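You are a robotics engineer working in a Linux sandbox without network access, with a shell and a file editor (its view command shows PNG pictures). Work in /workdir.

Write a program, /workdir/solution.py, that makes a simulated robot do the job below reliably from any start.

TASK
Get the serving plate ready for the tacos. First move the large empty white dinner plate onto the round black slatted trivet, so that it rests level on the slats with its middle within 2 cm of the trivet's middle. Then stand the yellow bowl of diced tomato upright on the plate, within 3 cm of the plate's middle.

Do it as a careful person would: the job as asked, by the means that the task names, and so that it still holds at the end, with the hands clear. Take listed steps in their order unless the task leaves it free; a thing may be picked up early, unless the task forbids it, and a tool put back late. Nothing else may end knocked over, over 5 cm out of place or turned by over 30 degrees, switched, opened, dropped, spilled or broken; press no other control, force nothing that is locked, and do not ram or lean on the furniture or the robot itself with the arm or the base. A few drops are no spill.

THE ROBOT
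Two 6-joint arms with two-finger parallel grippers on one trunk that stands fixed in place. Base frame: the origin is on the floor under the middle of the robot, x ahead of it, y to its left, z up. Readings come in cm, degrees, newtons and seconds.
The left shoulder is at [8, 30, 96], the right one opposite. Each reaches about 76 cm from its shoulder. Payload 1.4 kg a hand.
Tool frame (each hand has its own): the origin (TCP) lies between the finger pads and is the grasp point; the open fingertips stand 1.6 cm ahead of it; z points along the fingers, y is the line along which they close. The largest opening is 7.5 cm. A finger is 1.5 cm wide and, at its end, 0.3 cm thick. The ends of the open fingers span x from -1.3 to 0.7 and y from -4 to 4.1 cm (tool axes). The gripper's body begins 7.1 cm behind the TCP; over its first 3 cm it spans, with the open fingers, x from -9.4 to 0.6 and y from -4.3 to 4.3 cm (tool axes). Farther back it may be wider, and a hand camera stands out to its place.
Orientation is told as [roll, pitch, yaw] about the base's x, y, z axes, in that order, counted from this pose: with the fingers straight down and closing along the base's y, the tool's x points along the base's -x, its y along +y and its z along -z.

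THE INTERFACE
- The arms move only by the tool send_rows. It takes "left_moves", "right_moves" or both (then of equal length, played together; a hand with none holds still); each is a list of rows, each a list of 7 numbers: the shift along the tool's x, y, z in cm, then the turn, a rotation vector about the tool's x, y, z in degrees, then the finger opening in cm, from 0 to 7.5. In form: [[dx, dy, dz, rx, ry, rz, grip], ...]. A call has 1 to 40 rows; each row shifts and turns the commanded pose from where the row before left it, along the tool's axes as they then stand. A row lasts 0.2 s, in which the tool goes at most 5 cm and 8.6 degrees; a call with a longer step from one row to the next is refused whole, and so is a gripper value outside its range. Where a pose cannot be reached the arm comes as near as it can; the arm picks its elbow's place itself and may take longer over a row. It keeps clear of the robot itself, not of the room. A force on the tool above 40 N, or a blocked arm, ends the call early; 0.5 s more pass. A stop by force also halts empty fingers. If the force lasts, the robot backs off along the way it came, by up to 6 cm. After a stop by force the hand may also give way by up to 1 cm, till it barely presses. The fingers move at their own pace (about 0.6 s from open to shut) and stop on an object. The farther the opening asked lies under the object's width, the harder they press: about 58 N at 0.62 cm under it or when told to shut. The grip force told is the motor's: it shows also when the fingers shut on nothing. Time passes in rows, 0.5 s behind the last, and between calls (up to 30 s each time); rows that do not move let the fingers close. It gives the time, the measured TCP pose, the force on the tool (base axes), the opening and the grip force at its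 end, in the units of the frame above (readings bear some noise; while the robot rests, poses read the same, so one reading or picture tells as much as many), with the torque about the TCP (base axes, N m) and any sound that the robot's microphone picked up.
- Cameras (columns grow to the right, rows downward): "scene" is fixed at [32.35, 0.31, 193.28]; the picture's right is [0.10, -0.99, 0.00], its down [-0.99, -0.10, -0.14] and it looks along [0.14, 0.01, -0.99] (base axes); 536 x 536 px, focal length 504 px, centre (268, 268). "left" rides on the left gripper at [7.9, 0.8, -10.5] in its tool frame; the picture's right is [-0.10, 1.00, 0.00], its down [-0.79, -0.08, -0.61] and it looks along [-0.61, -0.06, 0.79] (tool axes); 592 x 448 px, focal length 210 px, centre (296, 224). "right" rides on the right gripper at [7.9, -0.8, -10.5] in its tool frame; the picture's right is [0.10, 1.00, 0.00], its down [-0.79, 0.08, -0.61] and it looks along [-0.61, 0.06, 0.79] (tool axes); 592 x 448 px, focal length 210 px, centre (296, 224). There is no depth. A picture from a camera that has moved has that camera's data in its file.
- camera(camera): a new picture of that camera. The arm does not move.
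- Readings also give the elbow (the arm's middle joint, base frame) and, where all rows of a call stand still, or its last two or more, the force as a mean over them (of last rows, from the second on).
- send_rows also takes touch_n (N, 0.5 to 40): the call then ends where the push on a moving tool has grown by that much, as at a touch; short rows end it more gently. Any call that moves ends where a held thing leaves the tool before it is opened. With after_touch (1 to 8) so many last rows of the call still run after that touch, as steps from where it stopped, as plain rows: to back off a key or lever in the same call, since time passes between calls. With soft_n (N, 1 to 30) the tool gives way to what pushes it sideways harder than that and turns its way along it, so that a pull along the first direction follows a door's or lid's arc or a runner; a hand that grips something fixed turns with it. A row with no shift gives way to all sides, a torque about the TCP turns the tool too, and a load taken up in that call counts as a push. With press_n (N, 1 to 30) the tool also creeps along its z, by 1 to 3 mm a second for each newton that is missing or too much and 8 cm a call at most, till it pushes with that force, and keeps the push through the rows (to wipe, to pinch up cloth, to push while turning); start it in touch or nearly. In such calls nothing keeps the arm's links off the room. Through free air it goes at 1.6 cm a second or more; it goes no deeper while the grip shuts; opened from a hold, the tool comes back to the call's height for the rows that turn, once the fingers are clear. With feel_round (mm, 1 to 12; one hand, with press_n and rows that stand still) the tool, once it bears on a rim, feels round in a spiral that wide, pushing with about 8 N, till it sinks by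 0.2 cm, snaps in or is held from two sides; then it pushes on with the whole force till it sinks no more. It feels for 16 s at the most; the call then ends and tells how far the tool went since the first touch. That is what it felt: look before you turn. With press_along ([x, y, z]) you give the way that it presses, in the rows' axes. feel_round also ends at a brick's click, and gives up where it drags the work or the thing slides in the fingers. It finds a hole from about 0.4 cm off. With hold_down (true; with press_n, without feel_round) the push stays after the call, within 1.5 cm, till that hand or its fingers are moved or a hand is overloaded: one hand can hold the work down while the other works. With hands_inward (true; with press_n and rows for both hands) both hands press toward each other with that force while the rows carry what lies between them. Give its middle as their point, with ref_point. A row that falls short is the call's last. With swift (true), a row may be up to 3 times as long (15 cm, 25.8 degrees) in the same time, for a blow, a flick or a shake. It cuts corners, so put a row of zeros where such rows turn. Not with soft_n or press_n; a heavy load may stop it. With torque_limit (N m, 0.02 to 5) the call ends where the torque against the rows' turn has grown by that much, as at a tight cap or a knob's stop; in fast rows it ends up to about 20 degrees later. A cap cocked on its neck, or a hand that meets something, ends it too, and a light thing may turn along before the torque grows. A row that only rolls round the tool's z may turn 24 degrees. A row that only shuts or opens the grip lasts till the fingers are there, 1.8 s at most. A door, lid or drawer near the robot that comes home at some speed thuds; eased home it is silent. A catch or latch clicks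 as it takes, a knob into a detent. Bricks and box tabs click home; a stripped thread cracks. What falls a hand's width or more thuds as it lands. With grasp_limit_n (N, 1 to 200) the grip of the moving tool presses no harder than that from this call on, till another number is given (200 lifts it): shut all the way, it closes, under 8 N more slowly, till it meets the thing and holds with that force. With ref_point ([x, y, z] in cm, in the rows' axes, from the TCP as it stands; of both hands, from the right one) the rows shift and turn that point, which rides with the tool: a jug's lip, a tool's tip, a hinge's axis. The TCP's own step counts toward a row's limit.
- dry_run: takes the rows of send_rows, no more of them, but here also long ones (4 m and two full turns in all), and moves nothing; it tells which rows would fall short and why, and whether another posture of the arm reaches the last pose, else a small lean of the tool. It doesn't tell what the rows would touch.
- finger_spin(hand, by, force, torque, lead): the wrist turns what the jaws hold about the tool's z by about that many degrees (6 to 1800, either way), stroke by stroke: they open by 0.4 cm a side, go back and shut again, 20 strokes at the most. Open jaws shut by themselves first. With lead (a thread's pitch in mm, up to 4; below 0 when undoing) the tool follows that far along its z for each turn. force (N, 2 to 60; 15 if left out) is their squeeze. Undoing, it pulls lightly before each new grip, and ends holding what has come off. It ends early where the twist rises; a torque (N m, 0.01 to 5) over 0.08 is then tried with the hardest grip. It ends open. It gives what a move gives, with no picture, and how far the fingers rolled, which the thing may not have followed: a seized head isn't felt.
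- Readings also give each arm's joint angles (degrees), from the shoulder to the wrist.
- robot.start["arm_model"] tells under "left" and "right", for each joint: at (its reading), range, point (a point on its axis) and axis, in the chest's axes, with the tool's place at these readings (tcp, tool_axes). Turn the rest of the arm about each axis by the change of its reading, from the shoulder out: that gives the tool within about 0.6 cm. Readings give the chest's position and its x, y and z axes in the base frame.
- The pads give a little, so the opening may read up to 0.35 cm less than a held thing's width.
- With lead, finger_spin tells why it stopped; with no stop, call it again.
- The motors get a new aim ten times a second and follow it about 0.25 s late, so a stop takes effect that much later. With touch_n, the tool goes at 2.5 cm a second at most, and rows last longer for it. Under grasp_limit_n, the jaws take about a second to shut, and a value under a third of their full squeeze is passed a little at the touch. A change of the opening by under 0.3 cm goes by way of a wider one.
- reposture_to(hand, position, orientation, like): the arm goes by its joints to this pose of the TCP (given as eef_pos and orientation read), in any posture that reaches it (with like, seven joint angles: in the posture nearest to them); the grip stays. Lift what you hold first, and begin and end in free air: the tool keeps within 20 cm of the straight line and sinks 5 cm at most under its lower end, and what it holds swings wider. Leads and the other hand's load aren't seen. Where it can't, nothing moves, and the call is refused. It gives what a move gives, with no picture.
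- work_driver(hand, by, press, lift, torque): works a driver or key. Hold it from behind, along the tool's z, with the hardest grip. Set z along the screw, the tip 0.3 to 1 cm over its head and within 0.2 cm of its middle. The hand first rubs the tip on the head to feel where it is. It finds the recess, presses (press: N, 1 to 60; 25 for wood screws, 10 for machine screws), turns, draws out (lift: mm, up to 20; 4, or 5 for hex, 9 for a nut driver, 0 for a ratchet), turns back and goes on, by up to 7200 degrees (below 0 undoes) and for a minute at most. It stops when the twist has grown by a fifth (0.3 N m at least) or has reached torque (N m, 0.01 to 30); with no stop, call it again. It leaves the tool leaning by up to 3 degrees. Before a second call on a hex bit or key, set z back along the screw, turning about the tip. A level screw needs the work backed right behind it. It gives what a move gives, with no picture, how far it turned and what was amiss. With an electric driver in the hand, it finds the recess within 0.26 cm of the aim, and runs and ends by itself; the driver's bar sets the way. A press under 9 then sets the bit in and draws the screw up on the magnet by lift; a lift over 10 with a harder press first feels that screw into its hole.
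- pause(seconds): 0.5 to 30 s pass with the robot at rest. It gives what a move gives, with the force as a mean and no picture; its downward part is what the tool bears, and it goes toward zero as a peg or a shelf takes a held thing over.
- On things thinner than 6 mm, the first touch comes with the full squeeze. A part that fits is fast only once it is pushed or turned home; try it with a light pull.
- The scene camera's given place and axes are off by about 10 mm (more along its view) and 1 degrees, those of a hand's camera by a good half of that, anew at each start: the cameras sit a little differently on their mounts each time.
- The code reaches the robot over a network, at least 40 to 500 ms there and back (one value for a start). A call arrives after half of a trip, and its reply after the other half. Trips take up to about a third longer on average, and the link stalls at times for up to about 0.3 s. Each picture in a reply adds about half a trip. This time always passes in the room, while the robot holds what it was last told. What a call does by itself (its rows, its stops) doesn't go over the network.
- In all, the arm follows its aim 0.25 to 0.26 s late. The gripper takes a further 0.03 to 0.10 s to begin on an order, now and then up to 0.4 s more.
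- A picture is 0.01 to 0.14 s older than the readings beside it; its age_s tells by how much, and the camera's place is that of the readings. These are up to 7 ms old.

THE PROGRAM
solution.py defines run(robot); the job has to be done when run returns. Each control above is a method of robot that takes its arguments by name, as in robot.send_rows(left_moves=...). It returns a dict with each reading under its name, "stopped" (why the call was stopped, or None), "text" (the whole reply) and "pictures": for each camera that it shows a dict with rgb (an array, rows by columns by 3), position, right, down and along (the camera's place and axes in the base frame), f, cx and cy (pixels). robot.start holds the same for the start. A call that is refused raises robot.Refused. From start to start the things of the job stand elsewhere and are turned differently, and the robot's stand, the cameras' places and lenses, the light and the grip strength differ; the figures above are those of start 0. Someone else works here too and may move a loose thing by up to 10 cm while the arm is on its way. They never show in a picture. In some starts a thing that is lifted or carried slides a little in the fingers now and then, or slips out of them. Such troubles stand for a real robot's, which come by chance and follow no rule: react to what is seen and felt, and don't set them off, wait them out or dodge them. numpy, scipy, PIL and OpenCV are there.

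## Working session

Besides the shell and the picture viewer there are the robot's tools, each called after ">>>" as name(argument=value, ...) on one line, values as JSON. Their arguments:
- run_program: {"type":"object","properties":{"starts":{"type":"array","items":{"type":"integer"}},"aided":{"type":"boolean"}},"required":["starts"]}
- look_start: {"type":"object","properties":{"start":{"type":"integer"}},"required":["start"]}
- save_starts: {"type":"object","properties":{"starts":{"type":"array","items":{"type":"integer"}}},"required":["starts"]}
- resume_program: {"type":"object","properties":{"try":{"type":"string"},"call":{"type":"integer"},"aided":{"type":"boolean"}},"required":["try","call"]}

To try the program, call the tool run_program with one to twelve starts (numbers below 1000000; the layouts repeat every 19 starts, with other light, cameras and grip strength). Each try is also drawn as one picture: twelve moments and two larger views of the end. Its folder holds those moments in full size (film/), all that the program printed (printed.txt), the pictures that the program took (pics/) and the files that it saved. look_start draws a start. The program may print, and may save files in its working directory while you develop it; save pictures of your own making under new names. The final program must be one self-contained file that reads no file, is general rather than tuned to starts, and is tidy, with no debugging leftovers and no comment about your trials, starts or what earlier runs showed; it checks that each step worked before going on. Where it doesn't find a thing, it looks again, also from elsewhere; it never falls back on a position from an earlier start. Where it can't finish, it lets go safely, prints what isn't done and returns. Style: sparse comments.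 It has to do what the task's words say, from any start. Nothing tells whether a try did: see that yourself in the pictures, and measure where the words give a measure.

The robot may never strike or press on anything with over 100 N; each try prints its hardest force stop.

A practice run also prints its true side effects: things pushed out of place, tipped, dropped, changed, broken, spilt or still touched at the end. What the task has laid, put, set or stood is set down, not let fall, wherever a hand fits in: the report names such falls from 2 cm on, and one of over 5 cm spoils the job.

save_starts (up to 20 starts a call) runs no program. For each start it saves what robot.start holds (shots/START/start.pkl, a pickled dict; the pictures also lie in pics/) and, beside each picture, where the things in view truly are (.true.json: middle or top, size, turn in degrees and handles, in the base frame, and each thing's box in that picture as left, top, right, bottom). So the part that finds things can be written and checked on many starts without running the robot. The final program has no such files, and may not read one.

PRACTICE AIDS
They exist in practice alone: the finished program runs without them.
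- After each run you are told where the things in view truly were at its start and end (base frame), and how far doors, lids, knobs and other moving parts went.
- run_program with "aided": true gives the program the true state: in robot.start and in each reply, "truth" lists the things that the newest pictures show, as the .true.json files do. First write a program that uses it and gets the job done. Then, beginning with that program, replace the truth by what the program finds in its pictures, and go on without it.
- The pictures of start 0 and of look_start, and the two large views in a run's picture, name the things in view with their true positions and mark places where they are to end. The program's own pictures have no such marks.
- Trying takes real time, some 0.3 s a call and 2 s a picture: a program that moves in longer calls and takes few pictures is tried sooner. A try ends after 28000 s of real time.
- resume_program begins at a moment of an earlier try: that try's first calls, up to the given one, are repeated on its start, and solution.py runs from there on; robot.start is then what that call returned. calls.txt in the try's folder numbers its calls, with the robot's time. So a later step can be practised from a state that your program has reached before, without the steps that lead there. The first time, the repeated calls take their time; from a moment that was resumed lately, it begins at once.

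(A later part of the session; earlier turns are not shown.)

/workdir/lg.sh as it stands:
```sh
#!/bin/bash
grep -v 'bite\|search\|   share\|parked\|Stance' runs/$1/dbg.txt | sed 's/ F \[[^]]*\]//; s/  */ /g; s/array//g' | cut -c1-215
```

>>> run_program(starts=[43,19,25,20,44,45,46,47,48,49,50,51], aided=true)

```text
start 43: the program ran to its end; ended at 95 s after 63 calls; force stops 0; side effects: none; picture: runs/027_start43/film.png
truly, at the start (base frame, cm): dinner plate middle [55.2, -27.7, 91.2], turned -2.0 degrees; trivet middle [55.2, 4.5, 90.8], turned 104.0 degrees; tomato bowl middle [55.4, 26.2, 92.6], turned -180.0 degrees; utensil drawer middle [64.6, 50.6, 74.2], slid to 0.0 (shut 0.0, open 34.0); linen drawer middle [64.6, 8.4, 74.2], slid to 0.0 (shut 0.0, open 34.0); packet drawer middle [64.6, -33.9, 74.2], slid to 0.0 (shut 0.0, open 34.0); small bowl middle [77.0, 54.5, 92.0], turned -90.0 degrees
truly, at the end (base frame, cm): dinner plate middle [55.0, 4.4, 92.8], turned 22.0 degrees; tomato bowl middle [54.6, 4.3, 94.7], turned 142.0 degrees
truly, parts that move: utensil drawer slides from 0 (shut) to 340 (open) mm: 0 at the start, 0 to 0 on the way, 0 at the end; linen drawer slides from 0 (shut) to 340 (open) mm: 0 at the start, 0 to 0 on the way, 0 at the end; packet drawer slides from 0 (shut) to 340 (open) mm: 0 at the start, 0 to 0 on the way, 0 at the end; lid release button slides from 0 (shut) to 4 (open) mm: -0 at the start, -0 to -0 on the way, -0 at the end; cook button slides from 0 (shut) to 2 (open) mm: -0 at the start, -0 to -0 on the way, -0 at the end
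Done: the plate is on the trivet and the bowl stands on the plate.

start 19: the program ran to its end; ended at 349 s after 222 calls; force stops 1, the hardest at 40 N; side effects: dinner plate tipped; dinner plate on the floor; dinner plate is still touched; picture: runs/027_start19/film.png
truly, at the start (base frame, cm): dinner plate middle [52.1, -25.7, 91.2], turned 10.0 degrees; trivet middle [49.3, 6.3, 90.8], turned -169.0 degrees; tomato bowl middle [64.2, 26.3, 92.6], turned 43.0 degrees; packet drawer middle [59.6, -33.9, 74.2], slid to 0.0 (shut 0.0, open 34.0); utensil drawer middle [59.6, 50.6, 74.2], slid to 0.0 (shut 0.0, open 34.0); linen drawer middle [59.6, 8.4, 74.2], slid to 0.0 (shut 0.0, open 34.0)
truly, at the end (base frame, cm): dinner plate middle [24.9, -6.7, 8.2], turned 143.0 degrees; trivet middle [49.3, 6.3, 90.8], turned -169.0 degrees; tomato bowl middle [51.2, 7.3, 94.1], turned -1.0 degrees
truly, parts that move: packet drawer slides from 0 (shut) to 340 (open) mm: 0 at the start, 0 to 0 on the way, 0 at the end; utensil drawer slides from 0 (shut) to 340 (open) mm: 0 at the start, 0 to 0 on the way, 0 at the end; linen drawer slides from 0 (shut) to 340 (open) mm: 0 at the start, 0 to 0 on the way, 0 at the end; lid release button slides from 0 (shut) to 4 (open) mm: -0 at the start, -0 to -0 on the way, -0 at the end
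Setback: stopped in row 8 (left hand): the held thing left the tool; the commanded pose is now the measured one
While clearing: a pose was out of reach
While clearing: a pose was out of reach
While clearing: a pose was out of reach
While clearing: a pose was out of reach
Setback: the fingers did not get the bowl's rim
While clearing: stopped in row 3 (left hand): the force on the tool passed its limit at 40 N (the readings are from after the stop); the commanded pose is now the measured one
Setback: the plate is not where it was
Setback: a pose was out of reach
Setback: a pose was out of reach
Setback: a pose was out of reach
Setback: a pose was out of reach
Setback: a pose was out of reach
Setback: a pose was out of reach
Setback: a pose was out of reach
Setback: a pose was out of reach
Setback: a pose was out of reach
Not done: the bowl does not stand in the middle of the plate.

start 25: the program ran to its end; ended at 135 s after 67 calls; force stops 0; side effects: none; picture: runs/027_start25/film.png
truly, at the start (base frame, cm): dinner plate middle [47.0, -41.4, 91.2], turned -173.0 degrees; trivet middle [50.5, -11.3, 90.8], turned 60.0 degrees; tomato bowl middle [55.0, 29.2, 92.6], turned 37.0 degrees; utensil drawer middle [54.6, 40.6, 74.2], slid to 0.0 (shut 0.0, open 34.0); packet drawer middle [54.6, -43.9, 74.2], slid to 0.0 (shut 0.0, open 34.0); small bowl middle [67.0, 44.5, 92.0], turned -90.0 degrees; linen drawer middle [54.6, -1.6, 74.2], slid to 0.0 (shut 0.0, open 34.0)
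truly, at the end (base frame, cm): dinner plate middle [50.0, -11.0, 92.8], turned -136.0 degrees; tomato bowl middle [49.8, -11.1, 94.7], turned -6.0 degrees; packet drawer middle [54.6, -43.9, 74.2], slid to 0.0 (shut 0.0, open 34.0); small bowl middle [67.0, 44.5, 92.0], turned -90.0 degrees
truly, parts that move: utensil drawer slides from 0 (shut) to 340 (open) mm: 0 at the start, 0 to 0 on the way, 0 at the end; packet drawer slides from 0 (shut) to 340 (open) mm: 0 at the start, 0 to 0 on the way, 0 at the end; linen drawer slides from 0 (shut) to 340 (open) mm: 0 at the start, 0 to 0 on the way, 0 at the end; cook button slides from 0 (shut) to 2 (open) mm: -0 at the start, -0 to -0 on the way, -0 at the end; lid release button slides from 0 (shut) to 4 (open) mm: -0 at the start, -0 to -0 on the way, -0 at the end
Done: the plate is on the trivet and the bowl stands on the plate.

start 20: the program ran to its end; ended at 129 s after 69 calls; force stops 0; side effects: none; picture: runs/027_start20/film.png
truly, at the start (base frame, cm): dinner plate middle [52.3, -28.8, 91.2], turned 14.0 degrees; trivet middle [49.9, 7.9, 90.8], turned 71.0 degrees; tomato bowl middle [51.3, 30.1, 92.6], turned 29.0 degrees; packet drawer middle [59.6, -28.9, 74.2], slid to 0.0 (shut 0.0, open 34.0); linen drawer middle [59.6, 13.4, 74.2], slid to 0.0 (shut 0.0, open 34.0); utensil drawer middle [59.6, 55.6, 74.2], slid to 0.0 (shut 0.0, open 34.0)
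truly, at the end (base frame, cm): dinner plate middle [50.4, 7.5, 92.8], turned 51.0 degrees; trivet middle [49.9, 7.9, 90.8], turned 71.0 degrees; tomato bowl middle [51.9, 7.3, 94.7], turned 1.0 degrees; packet drawer middle [59.6, -28.9, 74.2], slid to 0.0 (shut 0.0, open 34.0); black air fryer plug middle [69.0, -48.8, 106.2], turned -180.0 degrees
truly, parts that move: packet drawer slides from 0 (shut) to 340 (open) mm: 0 at the start, 0 to 0 on the way, 0 at the end; linen drawer slides from 0 (shut) to 340 (open) mm: 0 at the start, 0 to 0 on the way, 0 at the end; utensil drawer slides from 0 (shut) to 340 (open) mm: 0 at the start, 0 to 0 on the way, 0 at the end; lid release button slides from 0 (shut) to 4 (open) mm: -0 at the start, -0 to -0 on the way, -0 at the end; cook button slides from 0 (shut) to 2 (open) mm: -0 at the start, -0 to -0 on the way, -0 at the end
Done: the plate is on the trivet and the bowl stands on the plate.

start 44: the program ran to its end; ended at 122 s after 67 calls; force stops 0; side effects: none; picture: runs/027_start44/film.png
truly, at the start (base frame, cm): dinner plate middle [47.0, -41.4, 91.2], turned -173.0 degrees; trivet middle [50.5, -11.3, 90.8], turned 60.0 degrees; tomato bowl middle [55.0, 29.2, 92.6], turned 37.0 degrees; utensil drawer middle [54.6, 40.6, 74.2], slid to 0.0 (shut 0.0, open 34.0); packet drawer middle [54.6, -43.9, 74.2], slid to 0.0 (shut 0.0, open 34.0); small bowl middle [67.0, 44.5, 92.0], turned -90.0 degrees; linen drawer middle [54.6, -1.6, 74.2], slid to 0.0 (shut 0.0, open 34.0)
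truly, at the end (base frame, cm): dinner plate middle [50.9, -10.9, 92.8], turned -138.0 degrees; tomato bowl middle [51.4, -10.6, 94.7], turned -12.0 degrees; packet drawer middle [54.6, -43.9, 74.2], slid to 0.0 (shut 0.0, open 34.0); small bowl middle [67.0, 44.5, 92.0], turned -90.0 degrees
truly, parts that move: utensil drawer slides from 0 (shut) to 340 (open) mm: 0 at the start, 0 to 0 on the way, 0 at the end; packet drawer slides from 0 (shut) to 340 (open) mm: 0 at the start, 0 to 0 on the way, 0 at the end; linen drawer slides from 0 (shut) to 340 (open) mm: 0 at the start, 0 to 0 on the way, 0 at the end; cook button slides from 0 (shut) to 2 (open) mm: -0 at the start, -0 to -0 on the way, -0 at the end; lid release button slides from 0 (shut) to 4 (open) mm: -0 at the start, -0 to -0 on the way, -0 at the end; warm button slides from 0 (shut) to 2 (open) mm: -0 at the start, -0 to -0 on the way, -0 at the end
Done: the plate is on the trivet and the bowl stands on the plate.

start 45: the program ran to its end; ended at 93 s after 63 calls; force stops 0; side effects: none; picture: runs/027_start45/film.png
truly, at the start (base frame, cm): dinner plate middle [47.1, -29.1, 91.2], turned -166.0 degrees; trivet middle [52.8, -0.4, 90.8], turned -100.0 degrees; tomato bowl middle [42.9, 31.8, 92.6], turned 87.0 degrees; black air fryer plug middle [64.0, -53.8, 106.2], turned -180.0 degrees; utensil drawer middle [54.6, 50.6, 74.2], slid to 0.0 (shut 0.0, open 34.0); linen drawer middle [54.6, 8.4, 74.2], slid to 0.0 (shut 0.0, open 34.0); packet drawer middle [54.6, -33.9, 74.2], slid to 0.0 (shut 0.0, open 34.0)
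truly, at the end (base frame, cm): dinner plate middle [53.3, -0.4, 92.8], turned -137.0 degrees; tomato bowl middle [54.4, -0.3, 94.7], turned 45.0 degrees; packet drawer middle [54.6, -33.9, 74.2], slid to 0.0 (shut 0.0, open 34.0); black air fryer plug middle [64.0, -53.8, 106.2], turned -180.0 degrees
truly, parts that move: utensil drawer slides from 0 (shut) to 340 (open) mm: 0 at the start, 0 to 0 on the way, 0 at the end; linen drawer slides from 0 (shut) to 340 (open) mm: 0 at the start, 0 to 0 on the way, 0 at the end; packet drawer slides from 0 (shut) to 340 (open) mm: 0 at the start, 0 to 0 on the way, 0 at the end; cook button slides from 0 (shut) to 2 (open) mm: -0 at the start, -0 to -0 on the way, -0 at the end; lid release button slides from 0 (shut) to 4 (open) mm: -0 at the start, -0 to -0 on the way, -0 at the end; warm button slides from 0 (shut) to 2 (open) mm: -0 at the start, -0 to -0 on the way, -0 at the end
Done: the plate is on the trivet and the bowl stands on the plate.

start 46: the program ran to its end; ended at 149 s after 75 calls; force stops 0; side effects: none; picture: runs/027_start46/film.png
truly, at the start (base frame, cm): dinner plate middle [55.0, -23.0, 91.2], turned -90.0 degrees; trivet middle [54.3, 4.1, 90.8], turned 130.0 degrees; tomato bowl middle [66.0, 30.2, 92.6], turned 100.0 degrees; packet drawer middle [59.6, -28.9, 74.2], slid to 0.0 (shut 0.0, open 34.0); linen drawer middle [59.6, 13.4, 74.2], slid to 0.0 (shut 0.0, open 34.0); utensil drawer middle [59.6, 55.6, 74.2], slid to 0.0 (shut 0.0, open 34.0)
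truly, at the end (base frame, cm): dinner plate middle [54.4, 4.0, 92.8], turned -72.0 degrees; tomato bowl middle [55.6, 4.2, 94.7], turned 68.0 degrees
truly, parts that move: packet drawer slides from 0 (shut) to 340 (open) mm: 0 at the start, 0 to 0 on the way, 0 at the end; linen drawer slides from 0 (shut) to 340 (open) mm: 0 at the start, 0 to 0 on the way, 0 at the end; utensil drawer slides from 0 (shut) to 340 (open) mm: 0 at the start, 0 to 0 on the way, 0 at the end; cook button slides from 0 (shut) to 2 (open) mm: -0 at the start, -0 to -0 on the way, -0 at the end; lid release button slides from 0 (shut) to 4 (open) mm: -0 at the start, -0 to -0 on the way, -0 at the end; warm button slides from 0 (shut) to 2 (open) mm: -0 at the start, -0 to -0 on the way, -0 at the end
Setback: the plate is not where it was
Done: the plate is on the trivet and the bowl stands on the plate.

start 47: the program ran to its end; ended at 111 s after 63 calls; force stops 0; side effects: none; picture: runs/027_start47/film.png
truly, at the start (base frame, cm): dinner plate middle [46.3, -17.1, 91.2], turned -175.0 degrees; trivet middle [44.8, 8.5, 90.8], turned -13.0 degrees; tomato bowl middle [55.6, 27.7, 92.6], turned -78.0 degrees; packet drawer middle [54.6, -28.9, 74.2], slid to 0.0 (shut 0.0, open 34.0); linen drawer middle [54.6, 13.4, 74.2], slid to 0.0 (shut 0.0, open 34.0); utensil drawer middle [54.6, 55.6, 74.2], slid to 0.0 (shut 0.0, open 34.0)
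truly, at the end (base frame, cm): dinner plate middle [45.2, 8.5, 92.8], turned -149.0 degrees; tomato bowl middle [47.1, 8.1, 94.7], turned -114.0 degrees; black air fryer plug middle [64.0, -48.8, 106.2], turned -180.0 degrees; packet drawer middle [54.6, -28.9, 74.2], slid to 0.0 (shut 0.0, open 34.0)
truly, parts that move: packet drawer slides from 0 (shut) to 340 (open) mm: 0 at the start, 0 to 0 on the way, 0 at the end; linen drawer slides from 0 (shut) to 340 (open) mm: 0 at the start, 0 to 0 on the way, 0 at the end; utensil drawer slides from 0 (shut) to 340 (open) mm: 0 at the start, 0 to 0 on the way, 0 at the end; lid release button slides from 0 (shut) to 4 (open) mm: -0 at the start, -0 to -0 on the way, -0 at the end; cook button slides from 0 (shut) to 2 (open) mm: -0 at the start, -0 to -0 on the way, -0 at the end
Done: the plate is on the trivet and the bowl stands on the plate.

start 48: the program ran to its end; ended at 112 s after 65 calls; force stops 0; side effects: none; picture: runs/027_start48/film.png
truly, at the start (base frame, cm): dinner plate middle [48.0, -21.4, 91.2], turned -9.0 degrees; trivet middle [51.2, 8.7, 90.8], turned -24.0 degrees; tomato bowl middle [57.0, 28.8, 92.6], turned -14.0 degrees; packet drawer middle [54.6, -33.9, 74.2], slid to 0.0 (shut 0.0, open 34.0); utensil drawer middle [54.6, 50.6, 74.2], slid to 0.0 (shut 0.0, open 34.0); linen drawer middle [54.6, 8.4, 74.2], slid to 0.0 (shut 0.0, open 34.0); small bowl middle [67.0, 54.5, 92.0], turned -90.0 degrees
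truly, at the end (base frame, cm): dinner plate middle [51.2, 9.2, 92.8], turned 11.0 degrees; tomato bowl middle [51.2, 9.2, 94.7], turned -45.0 degrees; packet drawer middle [54.6, -33.9, 74.2], slid to 0.0 (shut 0.0, open 34.0); black air fryer plug middle [64.0, -53.8, 106.2], turned -180.0 degrees; utensil drawer middle [54.6, 50.6, 74.2], slid to 0.0 (shut 0.0, open 34.0)
truly, parts that move: packet drawer slides from 0 (shut) to 340 (open) mm: 0 at the start, 0 to 0 on the way, 0 at the end; utensil drawer slides from 0 (shut) to 340 (open) mm: 0 at the start, 0 to 0 on the way, 0 at the end; linen drawer slides from 0 (shut) to 340 (open) mm: 0 at the start, 0 to 0 on the way, 0 at the end; cook button slides from 0 (shut) to 2 (open) mm: -0 at the start, -0 to -0 on the way, -0 at the end; lid release button slides from 0 (shut) to 4 (open) mm: -0 at the start, -0 to -0 on the way, -0 at the end
Done: the plate is on the trivet and the bowl stands on the plate.

start 49: the program ran to its end; ended at 96 s after 67 calls; force stops 0; side effects: none; picture: runs/027_start49/film.png
truly, at the start (base frame, cm): dinner plate middle [53.5, -31.7, 91.2], turned 0.0 degrees; trivet middle [47.5, -5.3, 90.8], turned 150.0 degrees; tomato bowl middle [63.1, 34.4, 92.6], turned 172.0 degrees; packet drawer middle [59.6, -38.9, 74.2], slid to 0.0 (shut 0.0, open 34.0); utensil drawer middle [59.6, 45.6, 74.2], slid to 0.0 (shut 0.0, open 34.0); linen drawer middle [59.6, 3.4, 74.2], slid to 0.0 (shut 0.0, open 34.0)
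truly, at the end (base frame, cm): dinner plate middle [48.1, -5.3, 92.8], turned 34.0 degrees; tomato bowl middle [49.2, -5.4, 94.7], turned 123.0 degrees
truly, parts that move: packet drawer slides from 0 (shut) to 340 (open) mm: 0 at the start, 0 to 0 on the way, 0 at the end; utensil drawer slides from 0 (shut) to 340 (open) mm: 0 at the start, 0 to 0 on the way, 0 at the end; linen drawer slides from 0 (shut) to 340 (open) mm: 0 at the start, 0 to 0 on the way, 0 at the end; lid release button slides from 0 (shut) to 4 (open) mm: -0 at the start, -0 to -0 on the way, -0 at the end; cook button slides from 0 (shut) to 2 (open) mm: -0 at the start, -0 to -0 on the way, -0 at the end; warm button slides from 0 (shut) to 2 (open) mm: -0 at the start, -0 to -0 on the way, -0 at the end
Done: the plate is on the trivet and the bowl stands on the plate.

start 50: the program ran to its end; ended at 112 s after 65 calls; force stops 0; side effects: none; picture: runs/027_start50/film.png
truly, at the start (base frame, cm): dinner plate middle [49.1, -39.7, 91.2], turned -89.0 degrees; trivet middle [42.9, 5.5, 90.8], turned -91.0 degrees; tomato bowl middle [54.9, 30.1, 92.6], turned 76.0 degrees; utensil drawer middle [54.6, 45.6, 74.2], slid to 0.0 (shut 0.0, open 34.0); packet drawer middle [54.6, -38.9, 74.2], slid to 0.0 (shut 0.0, open 34.0); linen drawer middle [54.6, 3.4, 74.2], slid to 0.0 (shut 0.0, open 34.0); small bowl middle [67.0, 49.5, 92.0], turned -90.0 degrees
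truly, at the end (base frame, cm): dinner plate middle [43.3, 5.6, 92.8], turned -36.0 degrees; tomato bowl middle [44.5, 5.6, 94.7], turned 35.0 degrees; packet drawer middle [54.6, -38.9, 74.2], slid to 0.0 (shut 0.0, open 34.0); utensil drawer middle [54.6, 45.6, 74.2], slid to 0.0 (shut 0.0, open 34.0); black air fryer plug middle [64.0, -58.8, 106.2], turned -180.0 degrees
truly, parts that move: utensil drawer slides from 0 (shut) to 340 (open) mm: 0 at the start, 0 to 0 on the way, 0 at the end; packet drawer slides from 0 (shut) to 340 (open) mm: 0 at the start, 0 to 0 on the way, 0 at the end; linen drawer slides from 0 (shut) to 340 (open) mm: 0 at the start, 0 to 0 on the way, 0 at the end; lid release button slides from 0 (shut) to 4 (open) mm: -0 at the start, -0 to -0 on the way, -0 at the end
Done: the plate is on the trivet and the bowl stands on the plate.

start 51: the program ran to its end; ended at 529 s after 314 calls; force stops 0; side effects: tomato bowl was let fall 3 cm into its place; picture: runs/027_start51/film.png
truly, at the start (base frame, cm): dinner plate middle [50.0, -38.6, 91.2], turned 94.0 degrees; trivet middle [45.1, -3.1, 90.8], turned -80.0 degrees; tomato bowl middle [56.2, 15.2, 92.6], turned 26.0 degrees; packet drawer middle [54.6, -38.9, 74.2], slid to 0.0 (shut 0.0, open 34.0); utensil drawer middle [54.6, 45.6, 74.2], slid to 0.0 (shut 0.0, open 34.0); linen drawer middle [54.6, 3.4, 74.2], slid to 0.0 (shut 0.0, open 34.0); small bowl middle [67.0, 49.5, 92.0], turned -90.0 degrees
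truly, at the end (base frame, cm): dinner plate middle [45.4, -3.1, 92.8], turned 147.0 degrees; tomato bowl middle [54.6, 11.5, 93.8], turned 152.0 degrees; lid release button middle [78.5, 8.0, 102.8], slid to -0.0 (shut 0.0, open 0.4); linen drawer middle [54.6, 3.4, 74.2], slid to 0.0 (shut 0.0, open 34.0); cook button middle [81.0, -7.1, 96.3], slid to -0.0 (shut 0.0, open 0.2); potato wedge bag middle [80.8, 27.1, 92.0]; inner pot middle [87.5, 1.8, 99.8], turned -124.0 degrees; packet drawer middle [54.6, -38.9, 74.2], slid to 0.0 (shut 0.0, open 34.0); rice cooker middle [88.0, 1.4, 98.2], turned -124.0 degrees; warm button middle [84.3, -8.7, 96.3], slid to -0.0 (shut 0.0, open 0.2); black air fryer plug middle [64.0, -58.8, 106.2], turned -180.0 degrees
truly, parts that move: packet drawer slides from 0 (shut) to 340 (open) mm: 0 at the start, 0 to 0 on the way, 0 at the end; utensil drawer slides from 0 (shut) to 340 (open) mm: 0 at the start, 0 to 0 on the way, 0 at the end; linen drawer slides from 0 (shut) to 340 (open) mm: 0 at the start, 0 to 0 on the way, 0 at the end; lid release button slides from 0 (shut) to 4 (open) mm: -0 at the start, -0 to -0 on the way, -0 at the end; cook button slides from 0 (shut) to 2 (open) mm: -0 at the start, -0 to -0 on the way, -0 at the end; warm button slides from 0 (shut) to 2 (open) mm: -0 at the start, -0 to -0 on the way, -0 at the end; orange air fryer heat dial turns from 0 (shut) to 240 (open) degrees: 0 at the start, 0 to 0 on the way, 0 at the end
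Setback: a pose was out of reach
Setback: stopped in row 14 (left hand): the held thing left the tool; the commanded pose is now the measured one
While clearing: a pose was out of reach
While clearing: a pose was out of reach
While clearing: a pose was out of reach
While clearing: a pose was out of reach
Setback: the bowl is not where it was
Setback: a pose was out of reach
Setback: the bowl slipped out of the fingers
While clearing: a pose was out of reach
While clearing: a pose was out of reach
While clearing: a pose was out of reach
While clearing: a pose was out of reach
While clearing: a pose was out of reach
While clearing: a pose was out of reach
While clearing: a pose was out of reach
While clearing: a pose was out of reach
Not done: the plate does not rest level in the middle of the trivet.
Not done: the bowl does not stand in the middle of the plate.
```

```bash
cd /workdir && ./lg.sh 027_start19 | sed -n 18,62p | cut -c1-330
```

```text
 44.2 p14 landed [38.81 3.91 93.84] lag [-0.03 0.03 -0.37] p 15.5 w 0.22
 44.2 p15 landing miss [ 0.19 0.1 -0. ] ('P', [49.8, 6.3, 93.0], 2) ('T', [49.3, 6.3, 90.8], 0)
 49.4 p16 after [33.58 2.05 97.55] lag [0.09 0.15 0.92] p 24.7 w 3.5 share 0.67 [-0.06 0.04 0.18] tilt 0.6 ('P', [49.7, 6.3, 92.8], 0) ('T', [49.3, 6.3, 90.8], 0) ('B', [64.2, 26.3, 92.6], 0)
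 54.3 p17 survey (('T', [49.3, 6.3, 90.8], 0), ([-0.36, 1.31, -0.05])) (('P', [49.7, 6.3, 92.8], 0), ([-0.35, 1.25, -0.1 ])) (('B', [64.2, 26.3, 92.6], 0), ([-0.68, 1.19, -0.07]))
 54.3 p17 route bowl 1.84 left None
 58.9 p18 view0 [ 54.12 28.07 105.2 ] lag [ 0.41 -0.19 -0.15] p 65.8 w 3.19 share 0.87 d [ 0.11 -0.44 -0.67] tilt 3.2 err [-0.57 0.74 -0.75] ('B', [64.2, 26.3, 92.6], 0)
 60.9 p19 view1 [ 56.36 27.65 101.31] lag [ 0.2 0.24 -0.77] p 65.4 w 3.19 share 0.84 d [ 0.16 -0.06 -0.21] tilt 1.0 err [-0.19 1.23 -0.8 ] ('B', [64.2, 26.3, 92.6], 0)
 63.0 p19 settle [ 0.1 0.28 -0.76]
 64.1 p20 view2 [57.56 27.64 97.8 ] lag [ 0.04 0.33 -0.76] p 64.8 w 3.19 share 0.78 d [ 0.01 -0.06 -0.07] tilt 0.1 err [-0.07 1.11 -0.74] ('B', [64.2, 26.3, 92.6], 0)
 66.6 p20 settle [-0. 0.14 -0.87]
 67.7 p21 view3 [58.95 27.51 93.61] lag [-0.08 0.24 -0.88] p 64.8 w 3.19 share 0.72 d [ 0.04 -0.09 -0.09] tilt 0.3 err [-0.04 1.02 -0.84] ('B', [64.2, 26.3, 92.6], 0)
 70.8 p21 shut [58.59 27.46 93.42] lag [ 0.33 0.08 -0.1 ] p 66.4 w 0.59
 72.8 p22 inspect [58.58 27.45 94.46] lag [1.04 0.08 2.23] p 66.1 w 0.59 share 0.62 moved [-0.09 -0.71 -0.08] n [-7.74 -0.09] miss [-0.17 0.74 0.54] err [-0.26 0.79 -0.74] ('B', [63.9, 25.7, 93.9], 8)
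 75.5 p23 inspect [57.41 26.35 96.25] lag [ 0.85 -0.16 0.96] p 72.6 w 0.47 share 0.61 moved [ 0.05 0.09 -0.1 ] n [-1.77 -3.29] miss [-0.23 -0.59 -0.53] err [-0.11 0.6 -0.63] ('B', [62.7, 24.7, 94.9], 4)
 78.8 p24 STOP [58.11 25.74 99.62] lag [-0.03 0.33 1.53] p 70.2 w 0.0 ["left joints allow a turn about the tool's z of: [30.0, -10.0]", 'stopped in row 8 (left hand): the held thing left the tool; the commanded pose
 78.8 p24 SETBACK stopped in row 8 (left hand): the held thing left the tool; the commanded pose is now the measured one
 82.2 p24 STOP [ 57.09 25.99 103.04] lag [-0.99 0.14 3.53] p 69.8 w 3.19 ['left hand out of reach, approached as far as the arm can: row 4 (row 4: joint 4 at its end (1 is at the shoulder); short by 0.9 cm and 0.0 d
 83.2 p24 STOP [ 56.66 26.03 103. ] lag [-0.56 0.1 3.57] p 70.3 w 3.19 ['left hand out of reach, approached as far as the arm can: row 2 (row 2: joint 4 at its end (1 is at the shoulder); short by 1.1 cm and 0.0 deg
 85.4 p24 STOP [ 56.25 26.12 104.08] lag [-1.94 0.36 8.51] p 69.6 w 3.19 ['left hand out of reach, approached as far as the arm can: row 2 (row 2: joint 4 at its end (1 is at the shoulder); short by 1.2 cm and 0.0 d
 86.3 p24 STOP [ 55.99 26.11 104.44] lag [-1.68 0.37 8.15] p 69.2 w 3.19 ['left hand out of reach, approached as far as the arm can: row 1 (row 1: joint 4 at its end (1 is at the shoulder); short by 0.6 cm and 0.0 d
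 88.2 p24 STOP [ 55.72 26.18 104.49] lag [-2.4 0.49 11.21] p 69.6 w 3.19 ['left hand out of reach, approached as far as the arm can: row 1 (row 1: joint 4 at its end (1 is at the shoulder); short by 0.6 cm and 0.0 d
 89.1 p24 STOP [ 55.4 26.24 105.49] lag [-2.08 0.43 10.21] p 68.7 w 3.19 ['left hand out of reach, approached as far as the arm can: row 1 (row 1: joint 4 at its end (1 is at the shoulder); short by 0.6 cm and 0.0 d
 90.3 p24 STOP [ 55.12 26.25 105.63] lag [-1.8 0.42 10.07] p 68.6 w 3.19 ['left hand out of reach, approached as far as the arm can: row 1 (row 1: joint 4 at its end (1 is at the shoulder); short by 0.6 cm and 0.0 d
 92.3 p24 STOP [ 54.91 26.27 105.71] lag [-2.58 0.6 13.1 ] p 68.9 w 3.19 ['left hand out of reach, approached as far as the arm can: row 1 (row 1: joint 4 at its end (1 is at the shoulder); short by 0.6 cm and 0.0 d
 93.2 p24 STOP [ 54.72 26.39 106.16] lag [-2.39 0.48 12.65] p 68.8 w 3.19 ['left hand out of reach, approached as far as the arm can: row 1 (row 1: joint 4 at its end (1 is at the shoulder); short by 0.6 cm and 0.0 
 94.0 p24 STOP [ 54.32 26.46 106.81] lag [-1.99 0.41 12. ] p 68.1 w 3.19 ['left hand out of reach, approached as far as the arm can: row 1 (row 1: joint 4 at its end (1 is at the shoulder); short by 0.6 cm and 0.0 d
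 94.0 p25 survey (('T', [49.3, 6.3, 90.8], 0), ([-0.36, 1.31, -0.05])) (('P', [49.7, 6.3, 92.8], 0), ([-0.36, 1.26, -0.1 ])) (('B', [63.2, 24.5, 92.6], 0), ([-0.63, 1.16, -0.07]))
 94.0 p25 route bowl 1.84 left None
 97.3 p26 view0 [55.66 28.26 97.4 ] lag [-1.58 0.39 7.65] p 68.4 w 3.19 share 0.73 d [ 0.75 0.01 -0.65] tilt 0.6 err [ 0.11 1.17 -0.72] ('B', [63.2, 24.5, 92.6], 0)
 99.8 p26 settle [-1.34 0.03 7.2 ]
101.1 p26 settle [-0.83 0.01 6.98]
102.2 p27 view1 [56.26 26.14 94.41] lag [-1.9 0.14 7.94] p 67.9 w 3.19 share 0.70 d [-0.22 -0.43 -0.14] tilt 0.6 err [-0.01 0.86 -0.91] ('B', [63.1, 24.4, 92.6], 0)
104.6 p27 settle [-2.01 -0.1 5.9 ]
105.9 p27 settle [-1.84 -0.06 5.83]
107.2 p28 view2 [56.98 25.68 91.83] lag [-2.47 -0.06 7.62] p 66.8 w 3.19 share 0.69 d [-1.1 -0.7 -0.02] tilt 0.3 err [-0.01 0.66 -0.9 ] ('B', [62.0, 23.9, 92.6], 0)
110.1 p28 settle [-0.72 -0.7 1.93]
111.4 p28 settle [-0.64 -0.44 1.85]
112.5 p29 view3 [57.34 25.37 91.48] lag [-1.68 -1.34 3.8 ] p 66.5 w 3.22 share 0.70 d [ 0.03 -0.18 -0.18] tilt 0.1 err [ 0.01 0.47 -1.08] ('B', [62.0, 23.9, 92.6], 0)
117.1 p29 shut [59.64 24.74 91.05] lag [-2.86 0.02 2.03] p 62.5 w 1.61
117.1 p29 SETBACK the fingers did not get the bowl's rim
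122.6 p29 STOP [58.45 24.71 91.86] lag [-32.45 10.29 12.14] p 63.0 w 3.66 ["left joints allow a turn about the tool's z of: [30.0, -210.0]", 'stops so far: 1, the hardest at 40 N', 'stopped in row 3 (left hand): the
128.0 p30 survey (('T', [49.3, 6.3, 90.8], 0), ([-0.36, 1.31, -0.05])) (('P', [49.7, 6.3, 92.8], 0), ([-0.38, 1.23, -0.1 ])) (('B', [62.8, 22.3, 92.6], 0), ([-0.67, 1.17, -0.07]))
128.0 p30 route bowl 1.75 left None
133.4 p31 view0 [ 52.78 25.08 104.72] lag [ 0.41 -0.57 0.33] p 71.4 w 3.16 share 0.91 d [ 0.35 0.14 -0.54] tilt 1.2 err [-0.32 1.31 -0.61] ('B', [62.8, 22.3, 92.6], 0)
135.3 p32 view1 [ 54.83 24.74 100.61] lag [ 0.46 -0.48 -0.01] p 71.0 w 3.16 share 0.77 d [ 0.05 -0.11 -0.07] tilt 0.2 err [-0.21 1. -0.59] ('B', [62.8, 22.3, 92.6], 0)
```

View /workdir/runs/027_start19/film.png

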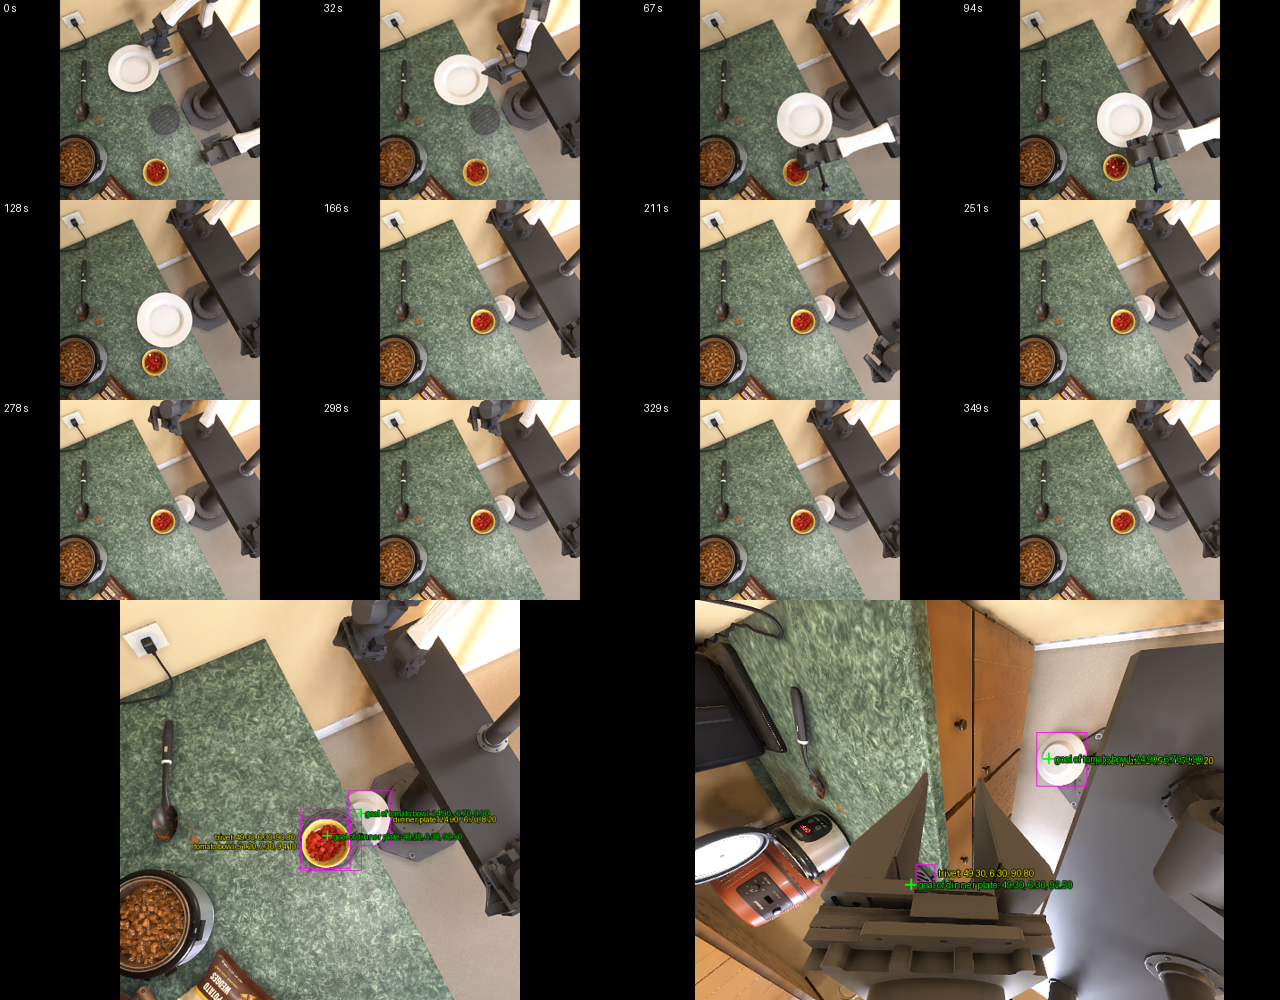

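```bash
cd /workdir && ./lg.sh 027_start19 | sed -n 63,92p | cut -c1-330; grep -n 'STOP' runs/027_start19/dbg.txt | sed -n '1,3p;12,15p' | cut -c1-600
```

```text
137.2 p32 settle [ 0.43 -0.49 -0.01]
138.1 p33 view2 [55.89 24.18 97.25] lag [ 0.51 -0.51 0.5 ] p 71.2 w 3.16 share 0.74 d [ 0.03 -0.11 -0.06] tilt 0.1 err [-0.16 0.89 -0.63] ('B', [62.8, 22.3, 92.6], 0)
140.4 p34 view3 [57.05 24.13 93.62] lag [ 0.37 -0.33 -0.07] p 71.0 w 3.16 share 0.71 d [ 0.03 0.06 -0.07] tilt 0.4 err [-0.13 0.95 -0.7 ] ('B', [62.8, 22.3, 92.6], 0)
143.4 p34 shut [57.3 24.09 93.29] lag [ 0.16 -0.23 0.16] p 70.7 w 0.65
145.7 p35 inspect [57.02 24.39 94.95] lag [ 1.26 -0.25 2.16] p 71.3 w 0.65 share 0.61 moved [-0.27 -0.73 0.38] n [-3.58 -0.96] miss [0.25 0.34 0.23] err [-0.13 0.99 -0.67] ('B', [62.1, 22.1, 94.3], 4)
149.5 p37 inspect [57.12 25.15 99.1 ] lag [ 1.14 -0.29 1.69] p 74.8 w 0.65 share 0.62 moved [ 0.15 -0.09 0.6 ] n [-0.98 -0.24] miss [ 0.16 -0.3 -0.31] err [-0.01 0.89 -0.62] ('B', [62.3, 22.9, 98.7], 1)
153.4 p38 inspect [47.09 11.04 98.28] lag [ 0.37 -0.9 1.82] p 76.1 w 0.65 share 0.66 moved [-0.29 0.11 -0.39] n [ 1.87 -3.18] miss [ 0.01 -1.06 1.02] err [-0.08 1.08 -0.36] ('B', [51.3, 7.0, 97.1], 2)
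153.4 p38 plate share 0.13 [-3.04 -0.67 0.01] [ 0.27 -0.38] [11.62 12.54 6.76] [-0.08 1.08 -0.36]
153.4 p39 SETBACK the plate is not where it was
157.7 p39 landed [46.96 11.4 94.93] lag [ 0.09 -0.02 -0.07] p 72.5 w 0.65
175.9 p42 STOP [ 35.48 -30.36 115.43] lag [0.52 0.36 0.57] p 59.9 w 7.5 ['right hand out of reach, approached as far as the arm can: row 11 (row 11: joint 4 at its end (1 is at the shoulder); short by 0.7 cm and 1.0
182.5 p44 STOP [ 34.12 25.04 114.38] lag [ 1.88 -5.04 1.62] p 60.8 w 7.5 ['left hand out of reach, approached as far as the arm can: row 11 (row 11: joint 4 at its end (1 is at the shoulder); short by 0.9 cm and 0.0
183.4 p44 STOP [ 34.38 24.4 114.45] lag [ 1.62 -4.4 1.55] p 60.8 w 7.5 ['left hand out of reach, approached as far as the arm can: row 1 (row 1: joint 4 at its end (1 is at the shoulder); short by 0.9 cm and 0.0 deg
183.4 p44 SETBACK a pose was out of reach
196.5 p47 STOP [ 35.69 -30.3 115.53] lag [0.31 0.3 0.47] p 59.9 w 7.5 ['right hand out of reach, approached as far as the arm can: row 12 (row 12: joint 4 at its end (1 is at the shoulder); short by 0.5 cm and 0.0 d
203.3 p49 STOP [ 34.15 25.07 114.39] lag [ 1.85 -5.07 1.61] p 60.9 w 7.5 ['left hand out of reach, approached as far as the arm can: row 11 (row 11: joint 4 at its end (1 is at the shoulder); short by 0.9 cm and 0.0
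204.2 p49 STOP [ 34.47 24.37 114.45] lag [ 1.53 -4.37 1.55] p 60.3 w 7.5 ['left hand out of reach, approached as far as the arm can: row 1 (row 1: joint 4 at its end (1 is at the shoulder); short by 0.9 cm and 0.0 d
204.2 p49 SETBACK a pose was out of reach
217.1 p52 STOP [ 35.5 -30.42 115.46] lag [0.5 0.42 0.54] p 59.9 w 7.5 ['right hand out of reach, approached as far as the arm can: row 11 (row 11: joint 4 at its end (1 is at the shoulder); short by 0.7 cm and 0.0 d
223.8 p54 STOP [ 34.28 25.06 114.42] lag [ 1.72 -5.06 1.58] p 61.0 w 7.5 ['left hand out of reach, approached as far as the arm can: row 11 (row 11: joint 4 at its end (1 is at the shoulder); short by 0.9 cm and 0.0
224.7 p54 STOP [ 34.4 24.49 114.4 ] lag [ 1.6 -4.49 1.6 ] p 60.7 w 7.5 ['left hand out of reach, approached as far as the arm can: row 1 (row 1: joint 4 at its end (1 is at the shoulder); short by 0.9 cm and 0.0 deg
224.7 p54 SETBACK a pose was out of reach
237.6 p57 STOP [ 35.65 -30.27 115.57] lag [0.35 0.27 0.43] p 59.6 w 7.5 ['right hand out of reach, approached as far as the arm can: row 12 (row 12: joint 4 at its end (1 is at the shoulder); short by 0.5 cm and 0.0
244.1 p59 STOP [ 34.29 25.13 114.37] lag [ 1.71 -5.13 1.63] p 61.0 w 7.5 ['left hand out of reach, approached as far as the arm can: row 11 (row 11: joint 4 at its end (1 is at the shoulder); short by 0.9 cm and 1.0
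244.9 p59 STOP [ 34.46 24.51 114.41] lag [ 1.54 -4.51 1.59] p 60.6 w 7.5 ['left hand out of reach, approached as far as the arm can: row 1 (row 1: joint 4 at its end (1 is at the shoulder); short by 0.9 cm and 0.0 d
244.9 p59 SETBACK a pose was out of reach
264.3 p64 STOP [ 34.27 25. 114.37] lag [ 1.73 -5. 1.63] p 61.1 w 7.5 ['left hand out of reach, approached as far as the arm can: row 11 (row 11: joint 4 at its end (1 is at the shoulder); short by 0.9 cm and 1.0 deg
265.2 p64 STOP [ 34.56 24.37 114.38] lag [ 1.44 -4.37 1.62] p 60.9 w 7.5 ['left hand out of reach, approached as far as the arm can: row 1 (row 1: joint 4 at its end (1 is at the shoulder); short by 0.9 cm and 0.0 d
265.2 p64 SETBACK a pose was out of reach
277.9 p67 STOP [ 35.64 -30.29 115.47] lag [0.36 0.29 0.53] p 59.7 w 7.5 ['right hand out of reach, approached as far as the arm can: row 11 (row 11: joint 4 at its end (1 is at the shoulder); short by 0.5 cm and 0.0
72: 78.8 p24 STOP [58.11 25.74 99.62] lag [-0.03  0.33  1.53] p 70.2 F [0.4, -0.8, -0.5] w 0.0 ["left joints allow a turn about the tool's z of: [30.0, -10.0]", 'stopped in row 8 (left hand): the held thing left the tool; the commanded pose is now the measured one']
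74: 82.2 p24 STOP [ 57.09  25.99 103.04] lag [-0.99  0.14  3.53] p 69.8 F [4.0, -0.9, 2.1] w 3.19 ['left hand out of reach, approached as far as the arm can: row 4 (row 4: joint 4 at its end (1 is at the shoulder); short by 0.9 cm and 0.0 degrees)', "left joints allow a turn about the tool's z of: [30.0, 0.0]"]
75: 83.2 p24 STOP [ 56.66  26.03 103.  ] lag [-0.56  0.1   3.57] p 70.3 F [-2.6, 0.4, -2.0] w 3.19 ['left hand out of reach, approached as far as the arm can: row 2 (row 2: joint 4 at its end (1 is at the shoulder); short by 1.1 cm and 0.0 degrees)', "left joints allow a turn about the tool's z of: [30.0, 0.0]"]
104:122.6 p29 STOP [58.45 24.71 91.86] lag [-32.45  10.29  12.14] p 63.0 F [-0.7, -0.5, 0.3] w 3.66 ["left joints allow a turn about the tool's z of: [30.0, -210.0]", 'stops so far: 1, the hardest at 40 N', 'stopped in row 3 (left hand): the force on the tool passed its limit at 40 N (the readings are from after the stop); the commanded pose is now the measured one']
138:175.9 p42 STOP [ 35.48 -30.36 115.43] lag [0.52 0.36 0.57] p 59.9 F [1.3, -1.1, 1.5] w 7.5 ['right hand out of reach, approached as far as the arm can: row 11 (row 11: joint 4 at its end (1 is at the shoulder); short by 0.7 cm and 1.0 degrees)', "right joints allow a turn about the tool's z of: [10.0, -50.0]", 'stops so far: 1, the hardest at 40 N']
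142:182.5 p44 STOP [ 34.12  25.04 114.38] lag [ 1.88 -5.04  1.62] p 60.8 F [-1.7, 2.5, -4.9] w 7.5 ['left hand out of reach, approached as far as the arm can: row 11 (row 11: joint 4 at its end (1 is at the shoulder); short by 0.9 cm and 0.0 degrees)', "left joints allow a turn about the tool's z of: [70.0, -10.0]", 'stops so far: 1, the hardest at 40 N']
143:183.4 p44 STOP [ 34.38  24.4  114.45] lag [ 1.62 -4.4   1.55] p 60.8 F [-1.6, 2.5, -5.3] w 7.5 ['left hand out of reach, approached as far as the arm can: row 1 (row 1: joint 4 at its end (1 is at the shoulder); short by 0.9 cm and 0.0 degrees)', "left joints allow a turn about the tool's z of: [70.0, -10.0]", 'stops so far: 1, the hardest at 40 N']
```

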